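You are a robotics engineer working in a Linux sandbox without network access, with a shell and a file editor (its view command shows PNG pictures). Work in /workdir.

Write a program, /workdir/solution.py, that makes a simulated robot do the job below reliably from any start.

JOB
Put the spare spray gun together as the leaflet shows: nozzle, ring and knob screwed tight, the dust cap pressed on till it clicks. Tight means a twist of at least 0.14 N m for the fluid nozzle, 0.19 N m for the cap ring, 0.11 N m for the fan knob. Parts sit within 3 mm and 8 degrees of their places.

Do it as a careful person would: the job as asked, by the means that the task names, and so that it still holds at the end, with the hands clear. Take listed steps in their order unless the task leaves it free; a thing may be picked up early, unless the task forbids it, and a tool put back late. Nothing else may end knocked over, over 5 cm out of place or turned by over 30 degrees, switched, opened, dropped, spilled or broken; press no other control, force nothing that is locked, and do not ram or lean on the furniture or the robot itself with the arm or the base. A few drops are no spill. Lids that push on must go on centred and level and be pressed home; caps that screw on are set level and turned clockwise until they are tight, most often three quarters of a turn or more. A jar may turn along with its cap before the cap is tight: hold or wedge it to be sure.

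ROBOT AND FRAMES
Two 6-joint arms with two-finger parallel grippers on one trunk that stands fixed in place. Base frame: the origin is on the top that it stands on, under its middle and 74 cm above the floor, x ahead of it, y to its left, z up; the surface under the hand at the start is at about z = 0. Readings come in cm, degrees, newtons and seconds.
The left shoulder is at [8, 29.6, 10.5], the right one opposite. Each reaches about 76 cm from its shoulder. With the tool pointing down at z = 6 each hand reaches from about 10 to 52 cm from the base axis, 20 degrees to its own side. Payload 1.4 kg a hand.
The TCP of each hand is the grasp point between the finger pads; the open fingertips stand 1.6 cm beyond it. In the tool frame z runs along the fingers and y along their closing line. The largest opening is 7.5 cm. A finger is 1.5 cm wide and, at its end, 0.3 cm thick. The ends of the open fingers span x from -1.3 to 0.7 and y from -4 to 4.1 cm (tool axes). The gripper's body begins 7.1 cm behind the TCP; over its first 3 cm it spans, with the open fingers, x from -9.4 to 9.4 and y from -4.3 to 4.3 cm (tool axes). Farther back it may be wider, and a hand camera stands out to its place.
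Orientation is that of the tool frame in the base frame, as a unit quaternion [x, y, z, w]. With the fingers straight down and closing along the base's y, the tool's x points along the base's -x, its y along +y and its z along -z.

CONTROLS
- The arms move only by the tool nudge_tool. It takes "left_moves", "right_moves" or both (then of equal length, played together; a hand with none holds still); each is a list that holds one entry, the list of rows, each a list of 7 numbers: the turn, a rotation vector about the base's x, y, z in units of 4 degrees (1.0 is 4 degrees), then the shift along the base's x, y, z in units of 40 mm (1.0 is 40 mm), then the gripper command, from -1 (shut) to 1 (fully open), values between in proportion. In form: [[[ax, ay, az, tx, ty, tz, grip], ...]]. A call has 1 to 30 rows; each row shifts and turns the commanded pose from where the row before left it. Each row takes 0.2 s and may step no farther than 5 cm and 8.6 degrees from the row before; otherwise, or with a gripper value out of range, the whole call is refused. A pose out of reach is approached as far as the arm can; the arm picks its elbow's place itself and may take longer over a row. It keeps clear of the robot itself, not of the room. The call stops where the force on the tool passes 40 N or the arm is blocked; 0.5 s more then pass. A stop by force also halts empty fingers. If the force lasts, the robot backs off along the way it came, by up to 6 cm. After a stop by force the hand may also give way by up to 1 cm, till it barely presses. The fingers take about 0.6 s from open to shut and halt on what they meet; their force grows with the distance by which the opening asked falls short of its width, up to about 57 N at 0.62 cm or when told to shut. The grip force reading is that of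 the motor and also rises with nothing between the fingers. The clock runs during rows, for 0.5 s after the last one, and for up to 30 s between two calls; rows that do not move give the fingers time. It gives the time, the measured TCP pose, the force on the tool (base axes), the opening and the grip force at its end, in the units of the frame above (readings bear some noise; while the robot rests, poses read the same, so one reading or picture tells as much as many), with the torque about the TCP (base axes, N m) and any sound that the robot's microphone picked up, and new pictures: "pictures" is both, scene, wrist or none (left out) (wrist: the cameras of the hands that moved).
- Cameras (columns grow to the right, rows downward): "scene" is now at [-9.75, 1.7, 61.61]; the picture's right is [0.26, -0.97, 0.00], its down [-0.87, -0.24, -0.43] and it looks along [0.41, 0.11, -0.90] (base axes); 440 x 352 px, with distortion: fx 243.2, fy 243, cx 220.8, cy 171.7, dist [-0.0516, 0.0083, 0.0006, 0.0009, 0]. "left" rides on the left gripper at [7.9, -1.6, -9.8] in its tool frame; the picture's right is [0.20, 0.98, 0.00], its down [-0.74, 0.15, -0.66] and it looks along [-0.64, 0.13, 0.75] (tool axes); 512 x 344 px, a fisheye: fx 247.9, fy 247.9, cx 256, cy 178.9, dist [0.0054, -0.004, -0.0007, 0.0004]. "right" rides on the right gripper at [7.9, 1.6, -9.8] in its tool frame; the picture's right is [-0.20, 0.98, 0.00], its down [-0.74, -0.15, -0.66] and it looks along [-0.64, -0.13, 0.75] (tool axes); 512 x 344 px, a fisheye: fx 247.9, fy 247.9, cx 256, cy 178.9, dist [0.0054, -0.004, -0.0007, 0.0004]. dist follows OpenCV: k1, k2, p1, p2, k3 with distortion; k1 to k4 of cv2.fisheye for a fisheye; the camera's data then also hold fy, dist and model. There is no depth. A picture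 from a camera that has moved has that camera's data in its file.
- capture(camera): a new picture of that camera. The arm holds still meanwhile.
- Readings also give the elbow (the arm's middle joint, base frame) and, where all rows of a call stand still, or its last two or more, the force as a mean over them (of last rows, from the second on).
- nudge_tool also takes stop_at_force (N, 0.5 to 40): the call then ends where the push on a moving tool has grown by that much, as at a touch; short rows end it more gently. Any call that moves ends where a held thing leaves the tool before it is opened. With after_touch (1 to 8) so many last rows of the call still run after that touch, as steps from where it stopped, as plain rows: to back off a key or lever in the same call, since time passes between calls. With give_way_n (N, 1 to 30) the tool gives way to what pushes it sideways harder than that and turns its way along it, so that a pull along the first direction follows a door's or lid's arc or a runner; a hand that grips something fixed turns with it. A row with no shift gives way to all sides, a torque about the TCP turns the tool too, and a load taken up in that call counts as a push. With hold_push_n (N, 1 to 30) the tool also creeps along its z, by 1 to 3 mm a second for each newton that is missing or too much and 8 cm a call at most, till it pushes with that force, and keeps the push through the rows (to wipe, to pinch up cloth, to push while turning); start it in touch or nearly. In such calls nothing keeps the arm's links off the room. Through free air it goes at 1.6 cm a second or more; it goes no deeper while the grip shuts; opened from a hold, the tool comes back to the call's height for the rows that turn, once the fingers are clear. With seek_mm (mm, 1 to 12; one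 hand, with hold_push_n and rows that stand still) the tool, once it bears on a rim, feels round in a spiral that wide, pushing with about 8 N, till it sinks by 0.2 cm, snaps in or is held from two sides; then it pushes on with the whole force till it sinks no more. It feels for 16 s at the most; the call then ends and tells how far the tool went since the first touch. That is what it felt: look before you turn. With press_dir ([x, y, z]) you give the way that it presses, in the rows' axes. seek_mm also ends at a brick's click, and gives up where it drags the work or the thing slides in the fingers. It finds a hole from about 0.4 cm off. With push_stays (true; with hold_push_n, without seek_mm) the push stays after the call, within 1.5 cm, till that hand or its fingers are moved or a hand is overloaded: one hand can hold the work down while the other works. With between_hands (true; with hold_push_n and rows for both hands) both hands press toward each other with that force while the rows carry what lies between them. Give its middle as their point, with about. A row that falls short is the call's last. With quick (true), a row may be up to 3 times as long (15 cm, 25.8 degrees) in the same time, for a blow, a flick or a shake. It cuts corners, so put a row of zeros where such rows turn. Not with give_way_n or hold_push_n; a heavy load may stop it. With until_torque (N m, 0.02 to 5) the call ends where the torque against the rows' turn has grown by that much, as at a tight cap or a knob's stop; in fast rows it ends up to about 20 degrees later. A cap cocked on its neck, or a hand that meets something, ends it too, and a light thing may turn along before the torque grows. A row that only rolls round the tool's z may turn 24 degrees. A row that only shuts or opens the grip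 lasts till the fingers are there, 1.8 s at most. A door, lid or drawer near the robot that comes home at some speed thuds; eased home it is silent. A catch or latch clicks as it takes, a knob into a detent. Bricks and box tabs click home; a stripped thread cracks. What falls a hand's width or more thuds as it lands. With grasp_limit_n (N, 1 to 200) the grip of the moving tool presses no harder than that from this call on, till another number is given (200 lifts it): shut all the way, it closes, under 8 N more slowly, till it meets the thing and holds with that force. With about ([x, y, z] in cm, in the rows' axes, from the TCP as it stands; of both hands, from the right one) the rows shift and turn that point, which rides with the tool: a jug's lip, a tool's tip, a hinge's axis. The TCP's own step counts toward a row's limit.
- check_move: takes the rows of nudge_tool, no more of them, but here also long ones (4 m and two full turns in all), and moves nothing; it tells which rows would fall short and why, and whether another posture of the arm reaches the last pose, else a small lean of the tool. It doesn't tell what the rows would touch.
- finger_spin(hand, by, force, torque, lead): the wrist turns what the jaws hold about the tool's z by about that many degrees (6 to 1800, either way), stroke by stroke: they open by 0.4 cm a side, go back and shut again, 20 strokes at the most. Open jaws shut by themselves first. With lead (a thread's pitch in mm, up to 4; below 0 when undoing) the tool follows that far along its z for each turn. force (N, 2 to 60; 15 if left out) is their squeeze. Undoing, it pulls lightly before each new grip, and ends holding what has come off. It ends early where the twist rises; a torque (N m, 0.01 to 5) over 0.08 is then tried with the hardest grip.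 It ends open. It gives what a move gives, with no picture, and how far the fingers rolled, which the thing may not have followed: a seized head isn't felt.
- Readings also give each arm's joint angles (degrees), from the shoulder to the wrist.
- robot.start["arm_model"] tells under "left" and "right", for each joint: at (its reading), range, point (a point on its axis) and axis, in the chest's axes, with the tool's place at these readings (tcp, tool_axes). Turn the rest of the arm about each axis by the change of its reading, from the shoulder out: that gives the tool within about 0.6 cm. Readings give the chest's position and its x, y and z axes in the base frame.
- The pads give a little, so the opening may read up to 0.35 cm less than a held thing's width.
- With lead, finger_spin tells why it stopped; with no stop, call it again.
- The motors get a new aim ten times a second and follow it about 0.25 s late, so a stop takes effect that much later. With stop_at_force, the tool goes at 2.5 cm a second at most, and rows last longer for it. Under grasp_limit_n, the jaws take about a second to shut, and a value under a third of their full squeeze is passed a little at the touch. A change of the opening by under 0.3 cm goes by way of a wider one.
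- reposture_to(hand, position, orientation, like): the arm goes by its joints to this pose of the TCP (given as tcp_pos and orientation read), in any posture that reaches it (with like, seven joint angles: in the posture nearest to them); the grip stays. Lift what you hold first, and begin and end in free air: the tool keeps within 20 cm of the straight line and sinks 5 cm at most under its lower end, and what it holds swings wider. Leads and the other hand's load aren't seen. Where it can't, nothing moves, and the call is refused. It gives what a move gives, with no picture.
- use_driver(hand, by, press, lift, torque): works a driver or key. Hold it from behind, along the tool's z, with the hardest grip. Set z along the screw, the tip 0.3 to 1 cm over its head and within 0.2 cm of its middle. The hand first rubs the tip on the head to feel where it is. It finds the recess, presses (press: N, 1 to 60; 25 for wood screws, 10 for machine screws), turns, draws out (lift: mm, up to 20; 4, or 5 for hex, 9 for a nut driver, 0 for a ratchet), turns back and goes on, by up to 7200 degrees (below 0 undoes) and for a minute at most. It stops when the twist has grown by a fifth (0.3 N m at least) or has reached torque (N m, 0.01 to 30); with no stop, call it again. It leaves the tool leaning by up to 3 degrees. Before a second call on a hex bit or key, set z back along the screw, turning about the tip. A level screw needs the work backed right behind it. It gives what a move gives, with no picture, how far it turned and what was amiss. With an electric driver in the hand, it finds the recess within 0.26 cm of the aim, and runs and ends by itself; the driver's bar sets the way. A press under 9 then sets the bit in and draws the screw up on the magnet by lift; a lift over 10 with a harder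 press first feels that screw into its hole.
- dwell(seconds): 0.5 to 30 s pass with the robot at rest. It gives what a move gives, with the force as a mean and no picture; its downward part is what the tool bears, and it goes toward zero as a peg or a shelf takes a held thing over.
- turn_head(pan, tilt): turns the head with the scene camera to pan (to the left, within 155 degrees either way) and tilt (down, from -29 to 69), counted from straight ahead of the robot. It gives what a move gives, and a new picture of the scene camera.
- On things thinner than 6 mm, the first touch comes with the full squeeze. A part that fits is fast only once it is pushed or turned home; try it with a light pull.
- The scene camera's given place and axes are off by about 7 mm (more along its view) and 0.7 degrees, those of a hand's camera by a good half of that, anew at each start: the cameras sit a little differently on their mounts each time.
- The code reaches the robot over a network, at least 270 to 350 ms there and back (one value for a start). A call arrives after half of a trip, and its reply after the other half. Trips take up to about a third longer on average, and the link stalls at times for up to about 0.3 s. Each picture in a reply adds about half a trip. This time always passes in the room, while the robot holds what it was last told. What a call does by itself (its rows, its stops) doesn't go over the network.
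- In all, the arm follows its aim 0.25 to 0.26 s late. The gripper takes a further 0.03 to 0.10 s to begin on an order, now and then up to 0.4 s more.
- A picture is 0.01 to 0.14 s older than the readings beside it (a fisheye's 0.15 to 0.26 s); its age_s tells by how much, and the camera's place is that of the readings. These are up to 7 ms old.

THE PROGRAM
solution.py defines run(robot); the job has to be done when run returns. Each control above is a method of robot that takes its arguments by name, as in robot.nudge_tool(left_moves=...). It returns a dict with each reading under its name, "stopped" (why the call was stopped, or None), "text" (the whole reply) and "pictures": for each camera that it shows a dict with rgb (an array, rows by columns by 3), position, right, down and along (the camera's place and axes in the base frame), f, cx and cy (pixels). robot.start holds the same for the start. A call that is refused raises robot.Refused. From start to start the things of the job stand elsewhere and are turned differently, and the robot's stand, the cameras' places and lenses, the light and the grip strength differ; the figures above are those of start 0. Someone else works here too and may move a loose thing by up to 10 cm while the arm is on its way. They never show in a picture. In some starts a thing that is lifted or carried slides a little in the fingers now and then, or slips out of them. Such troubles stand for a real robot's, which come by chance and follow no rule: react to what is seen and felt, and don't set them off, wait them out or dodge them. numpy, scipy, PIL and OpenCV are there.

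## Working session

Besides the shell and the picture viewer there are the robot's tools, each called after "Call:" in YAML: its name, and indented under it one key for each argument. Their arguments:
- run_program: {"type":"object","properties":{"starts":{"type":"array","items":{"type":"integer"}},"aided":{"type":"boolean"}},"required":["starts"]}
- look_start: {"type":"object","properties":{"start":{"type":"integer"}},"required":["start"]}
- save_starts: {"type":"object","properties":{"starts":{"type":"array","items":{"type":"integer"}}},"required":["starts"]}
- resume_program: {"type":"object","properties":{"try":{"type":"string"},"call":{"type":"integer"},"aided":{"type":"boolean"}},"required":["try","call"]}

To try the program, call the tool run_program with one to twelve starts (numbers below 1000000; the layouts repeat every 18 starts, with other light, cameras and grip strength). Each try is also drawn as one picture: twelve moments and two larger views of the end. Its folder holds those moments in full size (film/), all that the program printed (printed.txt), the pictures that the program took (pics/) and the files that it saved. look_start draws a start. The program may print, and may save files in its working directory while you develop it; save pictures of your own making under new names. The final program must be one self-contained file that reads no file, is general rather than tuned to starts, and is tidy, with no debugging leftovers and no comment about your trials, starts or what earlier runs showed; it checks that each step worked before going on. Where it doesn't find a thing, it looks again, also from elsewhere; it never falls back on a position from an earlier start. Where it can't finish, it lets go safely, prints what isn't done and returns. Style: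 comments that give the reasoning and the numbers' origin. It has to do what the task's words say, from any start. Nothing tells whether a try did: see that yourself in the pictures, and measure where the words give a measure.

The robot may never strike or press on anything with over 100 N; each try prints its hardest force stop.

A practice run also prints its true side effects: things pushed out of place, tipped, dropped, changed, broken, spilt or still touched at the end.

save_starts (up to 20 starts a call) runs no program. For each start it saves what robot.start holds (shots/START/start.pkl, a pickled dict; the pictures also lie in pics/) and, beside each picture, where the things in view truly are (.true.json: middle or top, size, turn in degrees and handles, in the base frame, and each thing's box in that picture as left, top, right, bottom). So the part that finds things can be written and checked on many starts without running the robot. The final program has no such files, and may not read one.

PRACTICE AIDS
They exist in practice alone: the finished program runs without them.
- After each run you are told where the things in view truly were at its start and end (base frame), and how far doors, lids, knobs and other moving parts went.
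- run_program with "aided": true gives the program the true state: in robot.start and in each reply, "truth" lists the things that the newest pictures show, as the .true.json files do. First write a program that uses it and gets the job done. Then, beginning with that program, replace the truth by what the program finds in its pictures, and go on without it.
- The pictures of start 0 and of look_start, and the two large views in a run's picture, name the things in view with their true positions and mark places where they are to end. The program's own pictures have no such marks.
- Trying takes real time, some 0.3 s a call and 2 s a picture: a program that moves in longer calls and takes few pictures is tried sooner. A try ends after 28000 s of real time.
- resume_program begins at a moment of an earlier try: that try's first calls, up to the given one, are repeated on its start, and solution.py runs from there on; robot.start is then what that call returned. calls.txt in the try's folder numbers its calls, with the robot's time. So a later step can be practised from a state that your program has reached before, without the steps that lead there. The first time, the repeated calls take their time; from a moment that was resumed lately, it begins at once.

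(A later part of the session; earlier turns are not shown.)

```bash
cd /workdir; cat src/i_cell.py
```

```text
# ---------------------------------------------------------------- seeing the workplace

GUN_PIVOT = 13 * Z
FIXTURES = "gun", "booth", "leaflet", "stand"
STAND = [lathe([(5, 0), (5, 3)], "stand", 12, (-0.5, 0)), lathe([(2.5, 0), (2.5, 25)], "stand", 12, (-1.5, 0)),
         *(block((1.5, 10.5), (y - 11, y + 11), (0, 0.4), "stand") for y in (-30, 30))]
# The head's pole stands between the arms and leans back. The robot keeps out of a box 6 cm high round the pole's
# foot and round each arm's base plate, as check_move shows.
STAND_ROOM = [pillar(3.5, (0, 25), (-1.5, 0)), pillar(6, (25, 70), (-5, 0)), box((-6, 4.5), (-5.5, 5.5), (0, 6)),
              *(box((2, 10), (y - 10.7, y + 10.7), (0, 6)) for y in (-30, 30))]


class Cell:
    """The robot with all that it knows of the workplace."""

    def __init__(self, robot):
        self.robot, self.room, self.calibration = robot, Room(), Calibration()
        self.arms = left, right = [Arm(robot, side, self.room, self.calibration) for side in ("left", "right")]
        left.other, right.other = right, left
        self.room.put("stand", STAND_ROOM)
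        self.leaflet = None
        self.places, self.sure = {}, {}     # the poses of the loose parts, and the scores with which they were seen
        self.fitted = {}                    # the poses, in the gun's frame, of the parts that are on it
        self.done = []                      # those of them that are finished
        self.missed_at = {part: [] for part in PARTS}
        # The heights at which each part may rest, and its leans; they grow when it is missed or falls.
        self.levels, self.leans = {part: [part.peg] for part in PARTS}, {part: [0] for part in PARTS}
        self.doubted = set()

    @property
    def gun(self):
        return on_table(*self.calibration.x[:3])

    # -- keeping track

    def note_gun(self):
        self.room.put("gun", GUN_ROOM, self.gun)
        self.room.put("booth", BOOTH_ROOM, self.gun)

    def note(self, part, T, score=1.0):
        self.places[part], self.sure[part] = T, score
        self.room.put(part.name, part.room, T)
        if all(washer in self.places and self.places[washer][2, 3] > washer.peg - 0.4 for washer in (BAFFLE, SEAL)):
            a, b = self.places[BAFFLE][:3, 3], self.places[SEAL][:3, 3]
            if flat_distance(a, b) < 9:
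                self.room.put("board", BOARD_ROOM, on_table(*(a + b)[:2] / 2, bearing(b - a)))

    def forget(self, part):
        self.places.pop(part, None)
        self.room.things.pop(part.name, None)

    def miss(self, part, spot, fallen=False):
        """The part is not where it was thought to be."""
        self.forget(part)
        self.missed_at[part] = [*([] if fallen else self.missed_at[part][-2:]), spot]
        self.levels[part] = sorted({0, *self.levels[part]}, reverse=True)
        if fallen or any(self.leans[part]):
            self.doubt(part)

    def doubt(self, part):
        """From now on the part may lie in any way, on the table, on the board or on its peg."""
        self.levels[part], self.leans[part] = sorted({0, BOARD_TOP, part.peg}, reverse=True), part.falls()
        self.doubted.add(part)

    def trust(self, part):
        """From now on the part is taken to lie as it was noted."""
        T = self.places[part]
        self.levels[part] = [min(self.levels[part], key=lambda z: abs(z - part.lowest(T)))]
        self.leans[part] = [min(part.falls(), key=lambda lean: abs(lean - lean_of(T)))]
        self.doubted.discard(part)

    def set_fitted(self, part, T):
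        """Enters a part's pose on the gun; None takes it off."""
        self.fitted = {other: place for other, place in {**self.fitted, part: T}.items() if place is not None}
        self.room.put("stack", [(place @ other.room[0][0], *other.room[0][1:]) for other, place in self.fitted.items()],
                      self.gun)

    # -- pictures

    def robot_mask(self, picture, camera, arms):
        """The pixels that these arms may hide."""
        mask = np.zeros(picture.rgb.shape[:2], np.uint8)
        for arm in arms:
            for middles, radii in arm.balls(arm.q[None]):
                seen = apply(inv(camera), middles[0])
                sizes = (1.25 * radii + 0.7) * picture.f[0] / np.linalg.norm(seen, axis=1)
                for pixel, size, depth in zip(picture.project(seen), sizes, seen[:, 2]):
                    if depth > 3:
                        cv2.circle(mask, tuple(pixel.astype(int)), int(size * 1.15), 1, -1)
        return mask > 0

    def find_fixtures(self, picture):
        """Finds the leaflet and the gun in a picture of the scene camera."""
        hidden = self.robot_mask(picture, picture.T, self.arms)
        leaflet, likeness = find_leaflet(picture, picture.T, hidden)
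        gun, support = find_gun(picture, picture.T, hidden | covered(picture, inv(picture.T) @ leaflet, [LEAFLET]))
        if likeness < 0.45 or support < 0.45:
            return False
        self.leaflet = leaflet
        self.calibration.x[:3] = *gun[:2, 3], bearing(gun[:, 0])
        self.room.put("leaflet", LEAFLET_ROOM, leaflet)
        self.room.put("berth", LEAFLET_BERTH, leaflet)
        self.note_gun()
        return True

    def scenery(self, arm, *without):
        """What may hide something from this hand's camera, as (pieces, pose in the camera's frame)."""
        view = inv(arm.camera)
        things = {"hand": (fingers(round(arm.gap, 1)), inv(arm.mount)), "gun": (GUN, view @ self.gun)}
        things.update({part: (part.pieces, view @ T) for part, T in self.places.items()})
        things.update({part: (part.pieces, view @ self.gun @ T) for part, T in self.fitted.items()})
        if arm.part:
            things[arm.part] = arm.part.pieces, inv(arm.mount) @ arm.held
        return [thing for name, thing in things.items() if name not in without]

    def view(self, picture, arm=None):
        """A picture of the scene camera, or of this arm's, with all masked that is known to be no loose part."""
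        camera = arm.camera if arm else picture.T
        view = inv(camera)
        scenery = [(GUN, view @ self.gun), ([LEAFLET], view @ self.leaflet), (STAND, view)]
        scenery += [(part.pieces, view @ self.gun @ T) for part, T in self.fitted.items()]
        scenery += [(fingers(round(arm.gap, 1)), inv(arm.mount))] if arm else []
        hidden = self.robot_mask(picture, camera, [arm.other] if arm else self.arms)
        for pieces, T in scenery:
            hidden |= covered(picture, T, pieces, 3 if arm else 2)
        return View(picture, camera, scenery, hidden)

    def spots_for(self, part, spots):
        """Which spots are taken neither by a fixture nor by another part that was seen well."""
        taken = [other.name for other in self.places if other is not part and self.sure[other] > 0.7]
        skip = [name for name in self.room.things if name not in (*FIXTURES, *taken)]
        return self.room.distance(spots * (1, 1, 0), ["table", *skip]) > 0.5

    def sight_fingers(self, arm, picture):
        """The blades' outline tells how the camera sits on the hand."""
        pieces, prior, pivot = fingers(round(arm.gap, 1)), inv(arm.mount), arm.mount[:3, 3]
        dark = np.clip((90 - picture.rgb.mean(-1)) / 30, 0, 1)
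        start = slide_to_edges(picture, pieces, prior, reach=20, likeness={"finger": dark})
        fit = Fit(picture, pieces, inv(arm.nominal_mount), np.full(6, 0.5), pivot=pivot, start=start, reach=8)
        noise = 2 * fit.cov + np.diag(vec(0.04, 0.04, 0.04, 0.15, 0.15, 0.15) ** 2)
        return fit.support > 0.75 and self.calibration.update(lambda: difference(inv(arm.mount), fit.T, pivot), noise)

    def sight_gun(self, arm, picture, reach=6):
        """Fits the gun in a hand's picture, within reach (px) or else somewhat farther, and corrects the calibration.

        The finished parts count as pieces of it: from over its top, they may be all that shows."""
        def expected():
            return inv(arm.camera) @ self.gun

        gun = GUN + [solid.placed(self.fitted[part]) for part in self.done for solid in part.solids]
        others = self.scenery(arm, "gun", *self.done)
        for reach in (reach, 2 * reach + 6)[:1 + (reach < 20)]:
            start = expected()
            if reach > 8:
                start = slide_to_edges(picture, gun, start, others, reach, {"brass": brass_likeness(picture)})
                start = Fit(picture, gun, expected(), (2, 2, 2, 4, 4, 4), others, GUN_PIVOT, start, reach=9).T
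            spread = vec(2, 2, 2, 4, 4, 4) if reach > 8 else vec(0.4, 0.4, 0.4, 1.2, 1.2, 1.2)
            fit = Fit(picture, gun, expected(), spread, others, GUN_PIVOT, start, reach=5)
            noise = fit.cov + np.diag(vec(0.01, 0.01, 0.01, 0.08, 0.08, 0.08) ** 2)
            if fit.support > 0.7 and fit.count > 80 and self.calibration.update(
                    lambda: difference(expected(), fit.T, GUN_PIVOT), noise):
                self.note_gun()
                return True
        return False

    def survey(self, view, weight=1.0):
        """Notes every loose part that a view shows better than it was seen, or clearly elsewhere."""
        for part in PARTS:
            if part in self.fitted:
                continue
            score, T = view.find(part, self.levels[part], partial(self.spots_for, part), self.leans[part])
            if score < (0.55 if part is NOZZLE else 0.3):
                continue
            # Where it was missed, only a clear sight counts.
            if score * weight < 0.75 and any(flat_distance(T[:3, 3], spot) < 2.5 for spot in self.missed_at[part]):
                continue
            elsewhere = part in self.places and flat_distance(T[:3, 3], self.places[part][:3, 3]) > 3
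            if part not in self.places or score * weight > self.sure[part] or (elsewhere and score > 0.85 and part is not NOZZLE):
                self.note(part, T, score * weight)

    def sight_part(self, view, part, radius):
        """Fits a loose part from close by, within a radius (cm) of where it was seen last. Gives (score, pose)."""
        T = self.places[part]
        middle, lying = apply(T, part.middle), lies(T)
        level = min(self.levels[part], key=lambda z: abs(z - part.lowest(T)))
        spins = [0] if lying else range(0, part.period or 1, 30)
        best = view.match(part, part.resting(T[:3, :3], vec(*middle[:2], level)), spins, min(radius, 1.3) / part.radius, True)
        if radius > 1 and best[0] < (0.5 if lying else 0.8):
            near = view.find(part, self.levels[part], lambda spots: flat_distance(spots, middle) < radius, self.leans[part])
            best = max(best, near, key=lambda found: found[0])
        score, seen = best
        if score and lying and flat_distance(apply(seen, part.middle), middle) < 1.5:
            # The hand faces a lying part end on, which tells least about its direction.
            seen = shifted(T, apply(seen, part.middle) - middle)
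        if score and part.two_faced and seen[:3, 2] @ T[:3, 2] < -0.5:
            seen = part.turned_over(seen)
        return score, seen

    def sight_load(self, arm, picture):
        """Fits the part in the fingers. They fix it along their closing line, and let it slide and swivel between them."""
        part, closing, others = arm.part, arm.held[1, :3], self.scenery(arm, arm.part)
        axes = np.array([np.cross(closing, Z), closing, Z]).T
        spread = turned_spread(axes, (0.4, 0.05, 0.3, 0.5, 3, 8 if part is AIR_CAP else 0.5))
        known = inv(arm.mount) @ arm.held

        def fitted_from(change):
            return Fit(picture, part.pieces, moved(known, change, part.middle), spread, others, part.middle, reach=5)

        fit = fitted_from(np.zeros(6))
        changes = [np.r_[0, 0, 0, Z * spin] for spin in (-60, -30, 30, 60, 90) if part is AIR_CAP]
        if fit.support < 0.85:
            changes += [np.r_[axes @ (ahead, 0, up), closing * swivel]
                        for ahead, up in ((0, 0), (0, -0.4), (0, -0.8), (0, 0.4), (0.4, 0), (-0.4, 0)) for swivel in (0, -14, 14)]
        other = max(map(fitted_from, changes), key=lambda fit: fit.evidence, default=fit)
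        if other.evidence > fit.evidence + 0.05 * fit.count:
            fit = other
        if fit.support < 0.6:
            return False
        # Its distance comes from its size in the picture, to about 1 mm; while it stays put, the looks are averaged.
        change = difference(known, fit.T, part.middle)
        stayed = np.linalg.norm(change[:3]) < 0.25 and np.linalg.norm(change[3:]) < 4
        arm.held = arm.mount @ moved(known, change * (0.5 if stayed else 1), part.middle)
        return True

    def sight_fitted(self, arm, picture, part):
        """The pose of a part that was put on the gun, in the gun's frame; None if it does not show there."""
        view, others = inv(arm.camera) @ self.gun, self.scenery(arm, part)
        yaw, yaw_spread = bearing(self.fitted[part][:, 0]), 8 if part.period else 0.1

        def best(starts, spread):
            return max((Fit(picture, part.pieces, view @ T, spread, others, part.middle, reach=3) for T in starts),
                       key=lambda fit: fit.evidence)

        fit = best([part.upright(z, yaw) for z in np.arange(part.seat, part.mouth + 0.3, 0.3)],
                   (0.04, 0.04, 0.3, 1.5, 1.5, yaw_spread))
        if fit.support < 0.95:
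            # It may hang cocked on a rim. That has more freedom to fit anything, so it has to fit clearly better.
            level = part.upright((part.rest + part.mouth) / 2, yaw)
            cocked = best([level @ pose(R=turn(lean)) for lean in circle(20, 0, 6)],
                          (0.3, 0.3, 0.3, 10, 10, 2 * yaw_spread))
            if cocked.evidence > fit.evidence + 0.09 * fit.count and lean_of(inv(view) @ cocked.T) > 9:
                fit = cocked
        return inv(view) @ fit.T if fit.support > 0.65 else None

    def sight_horns(self, arm, picture):
        """The air cap turns at a touch, even under the ring, so its bearing is kept up to date while it shows."""
        if AIR_CAP in self.done and DUST_CAP not in self.fitted:
            view, T = inv(arm.camera) @ self.gun, self.fitted[AIR_CAP]
            fit = Fit(picture, AIR_CAP.pieces, view @ T, (0.04, 0.04, 0.05, 0.5, 0.5, 3), self.scenery(arm, AIR_CAP),
                      AIR_CAP.middle, reach=3)
            if fit.support > 0.7:
                self.set_fitted(AIR_CAP, AIR_CAP.upright(T[2, 3], bearing((inv(view) @ fit.T)[:, 0])))

    # -- looking round

    def folded(self, arm):
        return np.abs(arm.q - FOLDED).max() < 5

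    def fold(self, arm):
        if not self.folded(arm):
            arm.travel(FOLDED)

    def head_picture(self, pan=None):
        for arm in self.arms:
            self.fold(arm)
        reply = self.robot.capture(camera="scene") if pan is None else self.robot.turn_head(pan=pan, tilt=62)
        return Picture(reply["pictures"]["scene"])

    def look_round(self):
        """Finds the gun and the leaflet, and what parts the head sees with the arms stretched out and folded."""
        picture, pans = Picture(self.robot.start["pictures"]["scene"]), [None, 0, 30, -30]
        while self.leaflet is None and not self.find_fixtures(picture):
            if not pans:
                raise Setback("the gun or the leaflet was not found")
            picture = self.head_picture(pans.pop(0))
        self.survey(self.view(picture), 0.5)
        self.survey(self.view(self.head_picture()), 0.5)
        self.use(min(self.arms, key=lambda arm: flat_distance(arm.chain.base, self.gun[:3, 3])))

    def face(self, arm, spot, side, back, pitch):
        """Takes the hand so far back from a spot, turned by side from the way the arm reaches out, if it can.

        A spot that is far from this arm is faced from farther off, and more from the front."""
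        out = bearing(spot - arm.chain.base)
        tries = [(out + side * share, back + more) for more in range(0, 30, 3) for share in (1, 0.7, 0.4)]
        postures, room = arm.solve(np.array([pose(spot - turn(Z * heading) @ X * distance, hand_axes(heading, pitch))
                                             for heading, distance in tries]))
        good = (room > 3) & (arm.clearance(postures) > 3)
        if good.any():
            arm.travel(postures[good][0], margin=3)
        return good.any()

    def use(self, arm):
        """Makes an arm the working one. The first time, it looks at the gun, and the table round it, from five sides."""
        self.fold(arm.other)
        if arm.calibrated:
            return
        seen, arm.opening = 0, OPEN
        for height, *stance in ((22, 0, 11, 28), (19, 50, 9, 22), (11, 20, 16, 30), (19, -50, 9, 22),
                                (22, -15, 6, 35), (22, 30, 12, 30), (13, -30, 14, 30)):
            if seen == 5 or not self.face(arm, apply(self.gun, height * Z), *stance):
                continue
            picture = arm.picture()
            if seen < 3:
                self.sight_fingers(arm, picture)
            seen += self.sight_gun(arm, picture, (36, 16, 10)[min(seen, 2)])
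            if seen > 1:
                self.survey(self.view(picture, arm), 0.9)
        if seen < 3:
            raise Setback(f"the {arm.side} hand's camera did not find the gun")
        arm.calibrated = True

    def look_at_gun(self, arm):
        picture = arm.picture()
        self.sight_gun(arm, picture)
        self.sight_horns(arm, picture)
        return picture

    def lookouts(self, arm, poses, spots):
        """Postures for those of the poses that an arm can take, and how well (0 to 1) each shows each spot."""
        postures, room = arm.solve(np.array(poses))
        postures = postures[(room > 3) & (arm.clearance(postures, gap=OPEN) > 3)]
        lens, shows = Picture(self.robot.start["pictures"][arm.side]), []
        for camera in arm.tools(postures) @ arm.mount:
            view = inv(camera)
            seen = apply(view, spots)
            screens = [(fingers(OPEN), inv(arm.mount)), (GUN, view @ self.gun), ([LEAFLET], view @ self.leaflet), (STAND, view)]
            distance = np.linalg.norm(seen, axis=1)
            in_sight = lens.inside(lens.project(seen), 25) & (first_hit(screens, unit(seen))[0] > distance)
            shows.append(in_sight * ramp(distance, 48, 22))
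        return postures, np.reshape(shows, (-1, len(spots)))

    def search(self, part):
        """Looks for a part, each time from where most shows of the spots that are still likely."""
        spots = grid((8, 59, 2.5), (-50, 51, 2.5), (1, 2))
        # Others move a thing by up to 10 cm, and most things that fall come to rest as near.
        likely = 0.02 + sum(np.exp(-(flat_distance(spots, spot) / 12) ** 4) for spot in self.missed_at[part])
        likely = likely * self.spots_for(part, spots)
        options = []
        for arm in self.arms:
            poses = [pose(arm.chain.base + turn(Z * out) @ X * reach + Z * height, hand_axes(out + aside, pitch))
                     for out in np.sign(arm.chain.base[1]) * np.arange(-100, 51, 25) for reach in (20, 30, 40)
                     for aside in (-70, 0, 70) for height, pitch in ((8, -15), (13, 10), (24, 25))]
            options += [(arm, *option) for option in zip(*self.lookouts(arm, poses, spots))]
        for look in range(14):
            if look == 2:
                self.survey(self.view(self.head_picture()), 0.5)
            if look == 5:
                # It may have fallen over, or have been taken for another part.
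                self.doubt(part)
                self.sure = dict.fromkeys(self.sure, 0.5)
            if part in self.places:
                return
            # The other arm is brought out only for a much better view.
            gains = [shows @ likely * (0.6 if self.folded(arm) else 1) for arm, _, shows in options]
            arm, posture, shows = options.pop(int(np.argmax(gains)))
            self.use(arm)
            arm.opening = OPEN
            arm.travel(posture)
            self.survey(self.view(arm.picture(), arm), 0.9)
            likely = likely * (1 - 0.75 * shows)
        if part not in self.places:
            raise Setback(f"the {part.name} was not found")

    def examine(self, part):
        """Sees how a part lies that may have fallen. From one side it can pass for standing, so it takes three."""
        spot = apply(self.places[part], part.middle)
        poses = [on_table(*spot[:2], heading) @ pose((-back, 0, height), hand_axes(0, pitch)) for heading in range(0, 360, 20)
                 for back, height, pitch in ((-3, 8, -15), (0, 8, 15), (5, 9, 35), (9, 14, 25))]
        arm, postures, shows = max(((arm, *self.lookouts(arm, poses, spot[None])) for arm in self.arms),
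                                   key=lambda option: option[2].sum() * (0.4 if self.folded(option[0]) else 1))
        self.use(arm)
        eyes = (arm.tools(postures) @ arm.mount)[:, :3, 3] - spot
        gains, views = shows[:, 0] / np.linalg.norm(eyes, axis=1) * CHANCE.uniform(0.85, 1, len(eyes)), []
        while len(views) < 3 and gains.any():
            best = gains.argmax()
            gains *= ramp(np.linalg.norm(unit(eyes) - unit(eyes[best]), axis=1), 0.2, 0.9)
            arm.opening = OPEN
            arm.travel(postures[best])
            views.append(self.view(arm.picture(), arm))
        score, T = likeliest_lie(part, views, self.levels[part], self.leans[part], spot)
        if score < 0.3:
            self.miss(part, spot)
            raise Setback(f"the {part.name} is not where it seemed to lie")
        self.note(part, T, score)
        self.trust(part)
```

```bash
cd /workdir; cat src/h_arm.py src/e_kin.py
```

```text
# ---------------------------------------------------------------- calibration

class Calibration:
    """A Kalman filter for the gun's place and for what makes each hand lie elsewhere than it is read.

    Joint offsets, a slightly tilted base and the camera's seat explain the gun's looks from all sides
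    to 0.4 mm. What is left is the slack: it holds only near the posture where it was seen."""

    SPREADS = {"offset": (1.2, 1, 1, 3, 2, 2.5), "slack": (0.1, 0.05, 0.05, 0.06, 0.09, 0.09),
               "base": (0.3, 0.3, 0.2, 0.6, 0.6, 0.01), "mount": (0.4, 0.4, 0.4, 0.4, 0.4, 0.4)}

    def __init__(self):
        names = [(side, name) for side in ("left", "right") for name in self.SPREADS]
        self.index = {key: slice(3 + 6 * i, 9 + 6 * i) for i, key in enumerate(names)}
        self.spread = np.concatenate([(1, 1, 2), *(self.SPREADS[name] for _, name in names)])
        self.x, self.P = np.zeros(len(self.spread)), np.diag(self.spread ** 2)

    def get(self, side, name):
        return self.x[self.index[side, name]]

    def forget_slack(self, side, degrees_moved):
        keep = np.ones(len(self.x))
        keep[self.index[side, "slack"]] = 0.8 * np.exp(-degrees_moved / 8)
        self.x *= keep
        self.P = self.P * np.outer(keep, keep) + np.diag((1 - keep ** 2) * self.spread ** 2)

    def update(self, residual, noise):
        """Takes in a measurement, unless it is too unlikely. residual() must work from self.x."""
        before = self.x.copy()
        for _ in range(2):
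            here, r, H = self.x.copy(), residual(), []
            for step in 1e-3 * np.eye(len(here)):
                self.x = here + step
                H.append((r - residual()) / 1e-3)
            H = np.array(H).T
            S = H @ self.P @ H.T + noise
            surprise = r + H @ (here - before)
            gain = self.P @ H.T @ np.linalg.inv(S)
            self.x = before + gain @ surprise
        if surprise @ np.linalg.solve(S, surprise) > 60:
            self.x = before
            return False
        self.P = self.P - gain @ S @ gain.T
        return True


# ---------------------------------------------------------------- one arm

class Setback(Exception):
    """A step did not work out, and things have to be looked at again."""


OPEN = 7.5
# The arm folded up over its base, fingers ahead and about 30 cm high. One arm waits so while the other works.
FOLDED = vec(0, -25, 80, 75, 90, 0)
# Friction lets each motor rest this far (degrees) behind its aim; from back-and-forth steps.
DEAD_BAND = vec(0.22, 0.42, 0.5, 0.35, 0.3, 0.33)
# The base joint bears no weight, so its link floats in the gear's play.
PLAY = vec(0.13, 0, 0, 0, 0, 0)
# N m for a degree between aim and joint; from the force readings while pressing.
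STIFFNESS = np.radians(vec(80, 80, 80, 40, 10, 10))


class Arm:
    """Moves one arm. Postures are those of the motors; poses are true ones, by the calibration."""

    def __init__(self, robot, side, room, calibration):
        self.robot, self.side, self.room, self.calibration = robot, side, room, calibration
        self.chain = Chain(robot.start, side)
        self.nominal_mount = nominal_mount(side)
        self.other = None
        self.part, self.held = None, None       # what the hand holds, and its pose in the tool's frame
        self.link, self.sounds = self.chain.at.copy(), ""
        self.read(robot.start)
        self.aim, self.centre, self.seen_from = self.q.copy(), np.zeros(6), self.q.copy()
        self.opening = self.sent_opening = OPEN
        self.calibrated = False
        self.trail, self.barred = [FOLDED], []  # the corners of its ways so far, and postures at which it was held up

    def read(self, reply):
        def value(name):
            return reply[f"{self.side}_{name}"]
        T = pose(value("tcp_pos"), Rotation.from_quat(value("orientation")).as_matrix())
        self.q = self.chain.posture(value("joint angles"), T)
        self.link = np.clip(self.link, self.q - PLAY, self.q + PLAY)
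        self.gap, self.force, self.moment = value("finger_gap"), vec(*value("ft_force")), vec(*value("moment"))
        self.sounds += str(reply.get("heard") or "")

    @property
    def heard_click(self):
        return "snap" in self.sounds or "click" in self.sounds

    # -- where things are

    def errors(self):
        offset, slack, base, mount = (self.calibration.get(self.side, name) for name in Calibration.SPREADS)
        return offset + slack, pose(base[:3]) @ about(self.chain.base, base[3:])

    @property
    def mount(self):
        return moved(self.nominal_mount, self.calibration.get(self.side, "mount"), np.zeros(3))

    def tools(self, postures):
        offset, base = self.errors()
        return base @ self.chain.forward(postures + offset)[0]

    @property
    def tool(self):
        return self.tools(self.link)[0]

    @property
    def heading(self):
        return bearing(self.tool[:, 1]) - 90

    @property
    def camera(self):
        return self.tool @ self.mount

    def solve(self, poses, seed=None):
        """Postures for these poses, and how many degrees each keeps from the joints' ends (-99: none)."""
        offset, base = self.errors()
        q, reached = self.chain.inverse(inv(base) @ poses, seed)
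        q = q - offset
        return q, np.where(reached, np.minimum(q - self.chain.low, self.chain.high - q).min(1), -99)

    def balls(self, postures, gap=None):
        """Middles and radii of balls that cover the hand, with its load, and of those that cover the arm."""
        hand = hand_balls(self.gap if gap is None else gap, self.nominal_mount[:3, 3])
        if self.part:
            load = *apply(self.held, self.part.middle), np.hypot(self.part.radius, self.part.height / 2)
            hand = np.vstack([load, hand])
        T = self.tools(postures)
        rods = list(zip(self.chain.links(postures), (2, 6, 6, 2)))
        return ((np.einsum("nij,bj->nbi", T[:, :3, :3], hand[:, :3]) + T[:, None, :3, 3], hand[:, 3]),
                (np.concatenate([np.linspace(a, b, n, axis=1) for (a, b, _), n in rods], 1),
                 np.concatenate([np.full(n, r) for (_, _, r), n in rods])))

    def clearance(self, postures, skip=(), gap=None, touching=()):
        """How far (cm) the arm keeps from the room, from its own base and from the other, folded, arm.

        The things in skip do not count; those in touching count for all but the fingertips and the load."""
        postures = np.atleast_2d(postures)
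        (hand, hand_radii), (arm, arm_radii) = self.balls(postures, gap)
        points, radii = np.concatenate([hand, arm[:, 4:]], 1), np.r_[hand_radii, arm_radii[4:]]
        n = TIP_BALLS + bool(self.part)
        best = np.minimum((self.room.distance(points[:, :n], (*skip, *touching)) - radii[:n]).min(1),
                          (self.room.distance(points[:, n:], skip) - radii[n:]).min(1))
        for a, b, radius in self.chain.links(postures)[:2]:
            best = np.minimum(best, (rod_distance(hand, a, b) - hand_radii - radius).min(1))
        for middles, other_radii in self.other.balls(FOLDED[None], OPEN):
            apart = cdist(points.reshape(-1, 3), middles[0]).reshape(*points.shape[:2], -1)
            best = np.minimum(best, (apart - other_radii - radii[:, None]).min((1, 2)) - 1.5)
        for q in self.barred:
            best = np.minimum(best, 1.5 * np.linalg.norm((postures - q) / STRIDE, axis=1) - 2)
        return best

    # -- moving

    def play(self, aims, **options):
        """Sends the motors through these aims, a row each, after the fingers have gone to their opening.

        Tells why the robot stopped, if it did."""
        aims = [*aims] if self.opening == self.sent_opening else [self.aim, *aims]
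        ends = np.vstack([self.aim, aims])
        T = self.chain.forward(ends)[0]
        # A row may shift by 5 cm and turn by 8.6 degrees.
        sizes = [max(np.linalg.norm((b - a)[:3, 3]) / 4.6, np.linalg.norm(rotvec(b @ inv(a))) / 8.1) for a, b in zip(T, T[1:])]
        aims = np.vstack([np.linspace(a, b, int(size) + 2)[1:] for a, b, size in zip(ends, ends[1:], sizes)])
        self.sent_opening = self.opening
        grip = float(np.clip(2 * self.opening / OPEN - 1, -1, 1))
        for i in range(0, len(aims), 30):
            chunk = aims[i:i + 30]
            T = self.chain.forward(np.vstack([self.aim, chunk]))[0]
            rows = [[*(rotvec(b[:3, :3] @ a[:3, :3].T) / 4).tolist(), *((b - a)[:3, 3] / 4).tolist(), grip]
                    for a, b in zip(T, T[1:])]
            motor = self.q
            for aim in chunk - self.centre:
                motor = np.clip(motor, aim - DEAD_BAND, aim + DEAD_BAND)
                self.link = np.clip(self.link, motor - PLAY, motor + PLAY)
            reply = self.robot.nudge_tool(**{f"{self.side}_moves": [rows]}, **options)
            self.read(reply)
            # A row that falls short ends the call as a stop does, and the next rows count from where the hand is.
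            stopped = "fell short" if "out of reach" in reply["text"] else reply["stopped"]
            self.aim = self.q + self.centre if stopped else chunk[-1].copy()
            if stopped:
                if "fell short" in stopped or "blocked" in stopped:
                    self.barred.append(self.q)
                return stopped
        return None

    def learn_centre(self, before, gain):
        """After a move through free air: a motor that turned rests at the trailing end of its dead band."""
        behind, turned = self.aim - self.q, self.q - before
        self.centre = np.clip(self.centre, behind - DEAD_BAND, behind + DEAD_BAND)
        self.centre += gain * (np.abs(turned) > 0.12) * (behind - np.sign(turned) * DEAD_BAND - self.centre)

    @property
    def lead(self):
        """Where each aim stands in its dead band, from -1 to 1."""
        return (self.aim - self.centre - self.link) / (DEAD_BAND + PLAY)

    def aims_for(self, postures):
        """Aims that take the links through these postures, leading each by its friction and play."""
        lead, aims = self.lead, []
        for q, step in zip(postures, np.diff(np.vstack([self.link, postures]), axis=0)):
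            lead = np.clip(lead + step / 0.05, -1, 1)
            aims.append(q + self.centre + lead * (DEAD_BAND + PLAY))
        return aims + aims[-1:]

    def follow(self, postures, free=True):
        """Goes through these postures; free says that nothing touches the hand at their end."""
        before = np.vstack([self.q, postures])[max(len(postures) - 2, 0)]
        stopped = self.play(self.aims_for(postures))
        if stopped:
            raise Setback(f"the {self.side} arm {stopped}")
        if free:
            self.learn_centre(before, 0.6 if len(postures) > 1 else 0.9)

    def travel(self, goal, margin=2.5):
        """Goes to a posture by a free way, if need be with less than the margin (cm)."""
        for margin in (margin, 1.2):
            way = route(self.clearance, self.q, goal, self.trail[-40:], self.chain.low, self.chain.high, margin)
            if way is not None:
                break
        else:
            raise Setback(f"the {self.side} arm found no free way")
        self.trail.extend(way[1:])
        legs = [between(a, b, 1.25) for a, b in zip(way, way[1:])]
        # Short steps at each corner keep the lagging arm from cutting it.
        self.follow(np.vstack([np.vstack([leg[:-1], 0.75 * leg[-1] + 0.25 * np.vstack([a, leg])[-2], leg[-1]])
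                               for a, leg in zip(way, legs)]))

    def postures(self, poses, seed):
        """Postures that take the tool through these poses.

        Where a joint would pass its end, it stays there, and the hand keeps its place but leans a little."""
        offset, base = self.errors()
        low, high = self.chain.low + 0.7, self.chain.high - 0.7
        postures = []
        for T in poses:
            (seed,), (room,) = self.solve(T, seed)
            if room < -12:
                raise Setback(f"a pose is out of the {self.side} arm's reach")
            q = np.clip(seed, low, high)
            for _ in range(3 if room < 0.7 else 0):
                (error,), (J,) = self.chain.miss((inv(base) @ T)[None], q + offset, 0.02)
                q = np.clip(q + np.linalg.pinv(J * (q > low) * (q < high)) @ error, low, high)
            postures.append(q)
        return np.array(postures)

    def go(self, goal, margin=2.0):
        self.travel(self.postures([goal], None)[0], margin)

    def glide(self, goal, step=1.0, free=True):
        """Takes the tool straight to a pose, in rows of so many cm (or four times as many degrees)."""
        here = self.tool
        shift, spin = goal[:3, 3] - here[:3, 3], rotvec(goal[:3, :3] @ here[:3, :3].T)
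        n = int(max(np.linalg.norm(shift), np.linalg.norm(spin) / 4) / step) + 1
        self.follow(self.postures([pose(here[:3, 3] + t * shift, turn(t * spin) @ here[:3, :3])
                                   for t in np.linspace(0, 1, n + 1)[1:]], self.q), free)
        if free and np.linalg.norm((goal - self.tool)[:3, 3]) > 1.5:
            raise Setback(f"something holds the {self.side} hand back")

    @property
    def point(self):
        """What has to be placed exactly, in the tool's frame: the load's underside, or the fingertips."""
        return self.held[:3, 3] if self.part else Z * 1.3

    def jacobian(self):
        """That point's shift (cm) and the tool's turn (degrees) for a degree of each joint."""
        (T,), (J,) = self.chain.jacobian(self.link + self.errors()[0])
        return np.vstack([J[:3] + np.radians(np.cross(J[3:].T, T[:3, :3] @ self.point)).T, J[3:]])

    def settle(self, goal, within=(0.06, 0.06, 0.12), tries=5):
        """Corrects the pose till the readings put the point within so many cm of its goal.

        A joint that goes on the way it went lands within about 0.05 degrees, one that turns back within 0.18.
        So each step moves those joints only that promise the least error."""
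        weight = vec(*(0.06 / np.asarray(within)), 0.05, 0.05, 0.04)
        for _ in range(tries):
            error = np.r_[apply(goal, self.point) - apply(self.tool, self.point), rotvec(goal @ inv(self.tool))]
            if np.all(np.abs(error) < (*within, 2, 2, 2)):
                break
            J, best = self.jacobian() * weight[:, None], (np.inf, None)
            for chosen in np.ndindex((2,) * 6):
                step = np.linalg.pinv(J * chosen) @ (error * weight) * chosen
                doubt = np.where(step * self.lead > 0.5 * np.abs(step), 0.05, 0.18) * chosen
                cost = ((J @ step - error * weight) ** 2).sum() + ((J * doubt) ** 2).sum()
                best = min(best, (cost, step), key=lambda option: option[0])
            if not best[1].any():
                break
            step = best[1] + 0.05 * np.sign(best[1]) * (np.abs(best[1]) < 0.05)
            self.follow([np.clip(self.link + step, self.chain.low + 0.7, self.chain.high - 0.7)])
        if np.linalg.norm(apply(goal, self.point) - apply(self.tool, self.point)) > 0.6:
            raise Setback(f"something holds the {self.side} hand off its goal")

    def give(self, force):
        """How far (degrees) the aims have to lie beyond the joints for the point to push with this force (N)."""
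        return np.degrees(self.jacobian()[:3].T @ force) / 100 / STIFFNESS

    def relax(self):
        """Takes the aims back to where the arm is, so that it no longer pushes."""
        self.play([self.q + self.centre])

    def set_fingers(self, opening, **options):
        self.opening = opening
        self.play([self.aim], **options)

    def picture(self):
        if np.any(self.q != self.seen_from):
            self.calibration.forget_slack(self.side, np.linalg.norm(self.q - self.seen_from))
        self.seen_from = self.q.copy()
        return Picture(self.robot.capture(camera=self.side)["pictures"][self.side])


# ---------------------------------------------------------------- kinematics

def hand_axes(heading, pitch):
    """The tool's axes when it leans forward by pitch from straight down, facing that heading."""
    return turn(Z * heading) @ turn(Y * (180 - pitch))


class Chain:
    """One arm's six joints (degrees), for many postures at once."""

    JOINTS = [0, 1, 3, 4, 5, 6]     # the third entry of the robot's lists is no joint

    def __init__(self, start, side):
        model = start["arm_model"][side]
        chest = pose(start["chest position"], np.array(start["chest axes"], float).T)
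        self.at = np.array(model["at"], float)[self.JOINTS]
        self.low, self.high = np.array(model["range"], float)[self.JOINTS].T
        # Near the fifth joint's ends the wrist is straight, and rows no longer tell its other two joints where to go.
        self.low[4], self.high[4] = self.low[4] + 18, self.high[4] - 18
        self.points = apply(chest, model["point"])[self.JOINTS]
        self.axes = unit(np.array(model["axis"], float)[self.JOINTS] @ chest[:3, :3].T)
        u, _, v = np.linalg.svd(np.array(model["tool_axes"], float).T)
        self.tool = chest @ pose(model["tcp"], u @ v)
        self.base = self.points[0] * (1, 1, 0)
        self.cross = np.cross(np.eye(3)[None], self.axes[:, None])

    def forward(self, q):
        """Tool poses, and each joint's point and axis."""
        a = np.radians(np.atleast_2d(q) - self.at)[..., None, None]
        turns = np.eye(3) + np.sin(a) * self.cross + (1 - np.cos(a)) * (self.cross @ self.cross)
        R, t = np.tile(np.eye(3), (len(a), 1, 1)), np.zeros((len(a), 3))
        points, axes = [], []
        for i, (point, axis) in enumerate(zip(self.points, self.axes)):
            points.append(R @ point + t)
            axes.append(R @ axis)
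            R = R @ turns[:, i]
            t = points[-1] - R @ point
        T = np.tile(np.eye(4), (len(a), 1, 1))
        T[:, :3, :3], T[:, :3, 3] = R, t
        return T @ self.tool, np.stack(points, 1), np.stack(axes, 1)

    def jacobian(self, q):
        """The tool's shift (cm) and turn (degrees) for a degree of each joint."""
        T, points, axes = self.forward(q)
        return T, np.concatenate([np.radians(np.cross(axes, T[:, None, :3, 3] - points)), axes], 2).transpose(0, 2, 1)

    def inverse(self, poses, seed=None):
        """Postures for these tool poses, and whether each was reached; the joints' ends are not heeded."""
        poses = np.asarray(poses).reshape(-1, 4, 4)
        if seed is None:
            q = np.tile(vec(0, 25, 80, 60, 90, 0), (len(poses), 1))
            wrist = poses[:, :3] @ vec(-4.4, 0, -16.5, 1)
            out = bearing((wrist - self.base).T)
            q[:, 0] = self.at[0] + self.axes[0, 2] * (out - bearing(self.points[4] - self.base))
            q[:, 5] = np.sign(self.axes[5] @ self.tool[:3, 2]) * wrap(out + 90 - bearing(poses[:, :2, 1].T))
        else:
            q = np.broadcast_to(seed, (len(poses), 6)).astype(float)
        for _ in range(25):
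            error, J = self.miss(poses, q, 0.3)
            if np.abs(error).max() < 1e-3:
                break
            Jt = J.transpose(0, 2, 1)
            step = np.linalg.solve(Jt @ J + 1e-4 * np.eye(6), Jt @ error[..., None])[..., 0]
            q = q + step * np.minimum(1, 25 / (np.abs(step).max(1, keepdims=True) + 1e-9))
        return q, np.abs(error).max(1) < 0.02

    def miss(self, poses, q, cm_per_degree):
        """By how much the postures miss the poses, and the Jacobians, with turns weighed against shifts."""
        T, J = self.jacobian(q)
        turns = Rotation.from_matrix(poses[:, :3, :3] @ T[:, :3, :3].transpose(0, 2, 1)).as_rotvec(degrees=True)
        weight = np.repeat([1, cm_per_degree], 3)
        return np.hstack([poses[:, :3, 3] - T[:, :3, 3], turns]) * weight, J * weight[:, None]

    def posture(self, joints, T):
        """The joints' readings (in steps of 0.1 degrees), refined by the finer reading of the tool's pose."""
        q = np.array(joints, float)[self.JOINTS]
        (model,), (J,) = self.jacobian(q)
        error = np.r_[T[:3, 3] - model[:3, 3], rotvec(T[:3, :3] @ model[:3, :3].T)]
        weighted = J.T / vec(0.006, 0.006, 0.006, 0.035, 0.035, 0.035) ** 2
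        return q + np.linalg.solve(weighted @ J + np.eye(6) / 0.03 ** 2, weighted @ error)

    def reach_left(self, q):
        """How much farther (cm) the wrist could get from the shoulder."""
        shoulder, elbow, wrist = np.moveaxis(self.forward(q)[1][:, 1:4], 1, 0)
        return sum(sign * np.linalg.norm(v, axis=1) for sign, v in ((1, elbow - shoulder), (1, wrist - elbow), (-1, wrist - shoulder)))

    def links(self, q):
        """The base, upper arm, forearm and wrist as rods: (one end, other end, radius)."""
        _, p, axes = self.forward(q)
        foot = np.broadcast_to(self.base, p[:, 0].shape)
        return [(foot, p[:, 1], 5.0), (p[:, 1], p[:, 2], 4.6), (p[:, 2], p[:, 3], 5.0),
                (p[:, 4] - 4 * axes[:, 4] * np.sign(((p[:, 4] - p[:, 5]) * axes[:, 4]).sum(1))[:, None], p[:, 4], 4.0)]


def rod_distance(points, a, b):
    """Distance of points (postures x points x 3) from rods (postures x 3)."""
    d, ab = points - a[:, None], (b - a)[:, None]
    t = np.clip((d * ab).sum(-1) / (ab * ab).sum(-1), 0, 1)
    return np.linalg.norm(d - t[..., None] * ab, axis=-1)
```

```bash
cd /workdir; cat src/c_shapes.py src/d_parts.py
```

```text
# ---------------------------------------------------------------- the hand

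def nominal_mount(side):
    """The hand camera's pose in the tool's frame, as the robot's description gives it."""
    s = 1 if side == "left" else -1
    right, along = unit(vec(0.203 * s, 0.979, 0)), unit(vec(-0.643, 0.1333 * s, 0.754))
    down = unit(np.cross(along, right))
    return pose((7.88, -1.6 * s, -9.77), np.array([np.cross(down, along), down, along]).T)


@lru_cache
def fingers(gap):
    """The two blades in the tool's frame; sizes are from their outlines in the hand cameras."""
    pieces = []
    for side in (1, -1):
        def section(z, front, back, inner, outer, back_outer):
            return [(x, side * (gap / 2 + y), z)
                    for x, y in ((front, inner), (front, outer), (back, inner), (back, back_outer))]
        tip = section(1.6, 0.4, -0.62, 0.03, 0.16, 0.16) + section(1.3, 0.7, -0.84, 0.03, 0.2, 0.17)
        bend = section(-1.17, 0.7, -2.66, 0.0, 0.62, 0.3)
        root = section(-4.3, 0.7, -4.96, 0.15, 1.84, 0.6)
        pieces += [Solid(tip + bend, "finger"), Solid(bend + root, "finger")]
    return pieces + [block((-9.4, 1), (-7, 7), (-10, -3.8), "finger", traced=False)]


TIP_BALLS = 12


def hand_balls(gap, camera):
    """Balls (x, y, z, radius) that cover the blades, tips first, the slides, the motor and the camera on its rod."""
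    blade = [(0.2, 0.1, 1.3, 0.3), (-0.5, 0.1, 1.2, 0.3), (0.2, 0.2, 0, 0.45), (-1.3, 0.2, 0, 0.45),
             (0.1, 0.4, -1.5, 0.6), (-2.3, 0.3, -1.5, 0.6), (0, 0.8, -3, 0.8), (-3.3, 0.6, -3, 0.8),
             (-0.2, 1.2, -5, 1.2), (-2.6, 1.2, -5, 1.2), (-5, 1, -5, 1.2),
             (-0.4, 1.2, -7, 1.4), (-3, 1.2, -7, 1.4), (-5.8, 1.2, -7, 1.4), (-8.6, 0.8, -7, 1.3)]
    balls = [(x, side * (gap / 2 + y), z, r) for x, y, z, r in blade for side in (1, -1)]
    balls += [(x, y, -8.6, 1.9) for x in (-8, -5.5, -3, -0.6) for y in (-2.7, 0, 2.7)]
    balls += [(-4.4, 0, z, 3.3) for z in (-12, -15, -18)] + [(-8.4, 0, -11, 1.8)]
    balls += [(x, camera[1], -11.5, 0.9) for x in (1, 3, 5, 7)]
    return np.array(balls + [(*(camera + (1.0, 0, -1.1)), 2.3)])


# ---------------------------------------------------------------- the gun and the leaflet

# The gun's frame: z up its axis from the table, x away from the labels, the FAN arm along -y.
# All sizes were measured by fitting these shapes to hand-camera pictures from many sides.
HEAD_TOP, POST_TOP, NEEDLE_TOP = 15.2, 17.2, 18.3
STUD, ARM_TOP, STUD_TOP = vec(0, -6.62, 0), 12.0, 13.2


def label(x, ys, zs):
    return Mark([(x, ys[0], zs[0]), (x, ys[1], zs[0]), (x, ys[1], zs[1]), (x, ys[0], zs[1])], -X, "label")


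GUN = [block((-4.5, 4.5), (-6, 6), (0, 0.65), "iron", 0.08),
       block((-3.2, 3.2), (-3.4, 3.4), (0, 4.75), "iron", 0.4),
       lathe([(2.08, 4.7), (2.08, 7.8)], "black"),
       block((-2.61, 2.61), (-2.61, 2.61), (7.8, 13.2), "brass", 0.28),
       lathe([(1.89, 13.2), (1.89, HEAD_TOP)], "steel"),
       lathe([(0.46, HEAD_TOP), (0.46, POST_TOP)], "steel", 16),
       lathe([(0.1, POST_TOP), (0.1, NEEDLE_TOP)], "steel", 8, traced=False),
       block((-1.4, 1.4), (-8.05, -2.3), (9.2, ARM_TOP), "steel", 0.2),
       lathe([(0.32, ARM_TOP), (0.32, STUD_TOP)], "steel", 12, at=STUD),
       block((2.6, 4.2), (-1.9, 1.9), (9, 12.5), "pipes", traced=False),
       label(-2.63, (-2, 2), (9.9, 11.08))]
GUN_ROOM = [box((-4.5, 4.5), (-6, 6), (0, 1)), box((-3.5, 3.5), (-3.5, 3.5), (0, 4.8)), pillar(2.2, (4, 8)),
            box((-2.7, 4.4), (-2.7, 2.7), (7.8, 13.2)), box((-1.5, 1.5), (-8.1, 0), (9.2, ARM_TOP)),
            pillar(0.35, (ARM_TOP, STUD_TOP), STUD), pillar(1.9, (13, HEAD_TOP)), pillar(0.5, (15, NEEDLE_TOP))]
# The gun's stand is fast to a bench with a wall behind it and one to its right, and other things in its far corners.
BOOTH_ROOM = [box((48, 90), (-90, 90), (0, 90)), box((-90, 90), (-90, -62), (0, 90)),
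              box((33, 48), (-62, -46), (0, 9)), box((33, 48), (44, 62), (0, 4))]

# The board that keeps the two washers, each on a peg.
BOARD_TOP = 1.0
BOARD_ROOM = [box((-6, 6), (-3, 3), (0, BOARD_TOP)), *(pillar(0.4, (BOARD_TOP, 2.4), (x, 0)) for x in (-3.1, 3.1))]

# The leaflet's frame: x along its lower edge, y toward its back. The sheet is 42 x 30 cm and leans
# by 30 degrees on a foot. Its print, from dark (#) to blank (.), is what the search looks for.
LEAFLET = Solid([(x, y, z) for x in (-21, 21) for y, z in ((-9.65, 0), (5.5, 26.5), (6, 26.5), (9.65, 0))], "paper")
LEAFLET_ROOM = [box((-21, 21), (0, 30.6), (-0.4, 0), pose((0, -9.65, 0), turn(X * 60))),
                box((-21, 21), (-1, 9.7), (0, 14))]
# It is light, and placed by the head's camera only, to about 2 cm; so the arms give it a wider berth where they can.
LEAFLET_BERTH = [box((-23, 23), (0, 32.6), (-2.4, 1.5), pose((0, -9.65, 0), turn(X * 60))),
                 box((-23, 23), (-1, 11.7), (0, 16))]
LEAFLET_PRINT = (
    ".+.+++.++..+.+++.++..++.++................",
    ".+++.+++++.+++++++...+++++................",
    ".+.......#....+#+#.....+.#....+++#....+#+.",
    ".+.......+...+++++...+...+...+++++...++#+.",
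    "...+#+....................................",
    "...###++..................................",
    "...###++...+##......+.......#+......##....",
    "..+####.....+.......+.......+.......#+....",
    ".+######...+++.....+##......++......++....",
    "...++++...++#+++...+##+....+##+....+#++...",
    ".........++++++++.+++++++.+++++....++++++.",
    ".#....##+#....##+#....##+........+++.+++..",
    ".+...++++....+++.+...+.+...+#+............",
    ".................+.........+##............",
    "...+#+......++...+..+......###+#+######+..",
    "...###+....+##...#..#+.....###+#+#####+#+.",
    "...+##......#+...++.+.....+####..######+..",
    "...+##+....+##...+++++...+######..........",
    "..+#+++++..+##+..+++++....+++##...........",
    "+++++++++.++++++++++.+++++++++++++++++++++",
)


# ---------------------------------------------------------------- the parts

class Part:
    """A part to fit. Its frame has z up its axis from the middle of its underside.

    Gripping. width: what the fingers close on; squeeze (N); tip: how far over the underside the fingertips
    end; waist: the height of the middle of the band that can be gripped.
    Heights of its underside on the gun. clear: above all that it has to pass; mouth: where the fit gets narrow;
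    past: under every rim that can catch it; rest: where its own weight takes it; seat: where it has to end.
    axis: where on the gun it goes.
    period: the turn after which it looks the same; turns and tight (N m): its thread; peg: its height in store."""

    def __init__(self, name, colour, pieces, width, squeeze, tip, waist, clear, mouth, past, rest, seat,
                 axis=np.zeros(3), period=0, turns=0, tight=0.0, peg=0.0):
        self.name, self.colour, self.pieces = name, colour, pieces
        self.width, self.squeeze, self.tip, self.waist = width, squeeze, tip, waist
        self.clear, self.mouth, self.past, self.rest, self.seat = clear, mouth, past, rest, seat
        self.axis, self.period, self.turns, self.tight, self.peg = axis, period, turns, tight, peg
        self.solids = [piece for piece in pieces if isinstance(piece, Solid)]
        self.points = np.vstack([piece.points for piece in pieces])
        self.radius, self.height = np.hypot(*self.points[:, :2].T).max(), self.points[:, 2].max()
        self.middle = Z * self.height / 2
        self.room = [pillar(self.radius, (0, self.height))]

    def lowest(self, T):
        return apply(T, self.points)[:, 2].min()

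    def resting(self, R, spot):
        """The pose in which it is turned by R, has its middle over the spot, and touches the spot's level."""
        T = pose(-R @ self.middle, R)
        return shifted(T, spot - Z * self.lowest(T))

    def upright(self, z, yaw=0.0):
        """The pose, in the gun's frame, in which it stands level at a height over its place."""
        return pose(self.axis + z * Z, turn(Z * yaw))

    def falls(self):
        """The leans (degrees) in which it can come to lie after a fall.

        The nozzle can lie on its cone, the knob on its neck's rim, and the air cap on its flange or on its horns."""
        return {SEAL: [0], NOZZLE: [0, 90, 119], AIR_CAP: [0, 98, 133], KNOB: [0, 62, 90, 180]}.get(self, [0, 90, 180])

    def leaning(self, lean):
        """Its turn when it leans so: onto a flat of the nozzle, or with both horns of the air cap at one height."""
        return turn((X if self is AIR_CAP else Y) * lean)

    @property
    def two_faced(self):
        """Its outline is the same from both ends."""
        return self in (BAFFLE, RING, DUST_CAP)

    def turned_over(self, T):
        return T @ about(self.middle, 180 * X)


def lean_of(T):
    return angle_between(T[:3, 2], Z)


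def lies(T):
    return 45 < lean_of(T) < 140


def drum(radius, low, high, material, chamfer=0.04):
    return lathe([(radius - 0.03, low), (radius, low + 0.03), (radius, high - chamfer), (radius - chamfer, high)],
                 material)


def hole(radius, z):
    """A hole in the top, or at z = 0 in the underside."""
    return Mark(circle(radius, z, 20), Z if z else -Z, "hole")


def hexagon(flats, low, high, material):
    """Two of its flats face along x."""
    return Solid(np.vstack([circle(flats / np.sqrt(3), z, 6) for z in (low, high)]) @ turn(Z * 30), material)


# The shapes are fitted to close pictures, and the heights on the gun follow from them. The fingertips reach
# under the two washers and meet the gun first, so these slide down the last bit of the post by themselves.
BAFFLE = Part("air baffle", "blue", [drum(1.75, 0, 0.8, "blue"), hole(0.52, 0.8), hole(0.52, 0)],
              width=3.5, squeeze=20, tip=-0.1, waist=0.4,
              clear=NEEDLE_TOP, mouth=POST_TOP, past=16.4, rest=HEAD_TOP, seat=HEAD_TOP, peg=1.8)
SEAL = Part("nozzle seal", "white", [drum(0.978, 0, 0.4, "white"), hole(0.52, 0.4)],
            width=2.0, squeeze=12, tip=-0.25, waist=0.2,
            clear=NEEDLE_TOP, mouth=POST_TOP, past=16.85, rest=16.0, seat=16.0, peg=1.8)
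NOZZLE = Part("fluid nozzle", "grey",
              [hexagon(1.915, 0, 1.03, "grey"), lathe([(0.937, 1.03), (0.31, 2.215)], "grey", 20),
               Mark(circle(0.937, 1.03, 20), Z, "seam"), hole(0.17, 2.215), hole(0.55, 0)],
              width=1.9, squeeze=30, tip=0.25, waist=0.55,
              clear=NEEDLE_TOP, mouth=POST_TOP, past=16.97, rest=16.7, seat=16.4, period=60, turns=3, tight=0.14)
AIR_CAP = Part("air cap", "red",
               [drum(1.8, 0, 0.48, "red"), drum(1.51, 0.48, 2.55, "red", 0.1), hole(0.5, 2.55), hole(1.2, 0),
                *(block((x - 0.24, x + 0.24), (-0.36, 0.36), (2.5, 3.6), "red", 0.05) for x in (-1.1, 1.1))],
               width=3.0, squeeze=35, tip=1.2, waist=1.8,
               clear=18.6, mouth=17.4, past=16.3, rest=16.0, seat=16.0, period=180)
RING = Part("cap ring", "black",
            [lathe([(2.3, 0), (2.4, 0.1), (2.4, 2.6), (2.22, 2.82)], "black"), hole(1.58, 2.82), hole(1.98, 0)],
            width=4.8, squeeze=30, tip=0.8, waist=1.4,
            clear=19.6, mouth=17.3, past=14.85, rest=14.5, seat=14.03, turns=3, tight=0.19)
DUST_CAP = Part("dust cap", "yellow", [drum(1.85, 0, 3.45, "yellow", 0.17), hole(1.55, 0)],
                width=3.7, squeeze=45, tip=1.3, waist=1.7,
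                clear=19.6, mouth=19.6, past=18.0, rest=17.06, seat=16.92)
KNOB = Part("fan knob", "gold",
            [drum(0.735, 0, 0.8, "gold"), lathe([(1.1, 0.78), (1.21, 0.88), (1.21, 1.91), (0.9, 2.21)], "gold"),
             hole(0.36, 0)],
            width=2.4, squeeze=30, tip=0.7, waist=1.4,
            clear=STUD_TOP, mouth=STUD_TOP, past=12.9, rest=12.6, seat=ARM_TOP, axis=STUD, turns=6, tight=0.11)
PARTS = [BAFFLE, SEAL, NOZZLE, AIR_CAP, RING, DUST_CAP, KNOB]      # the leaflet's order
```

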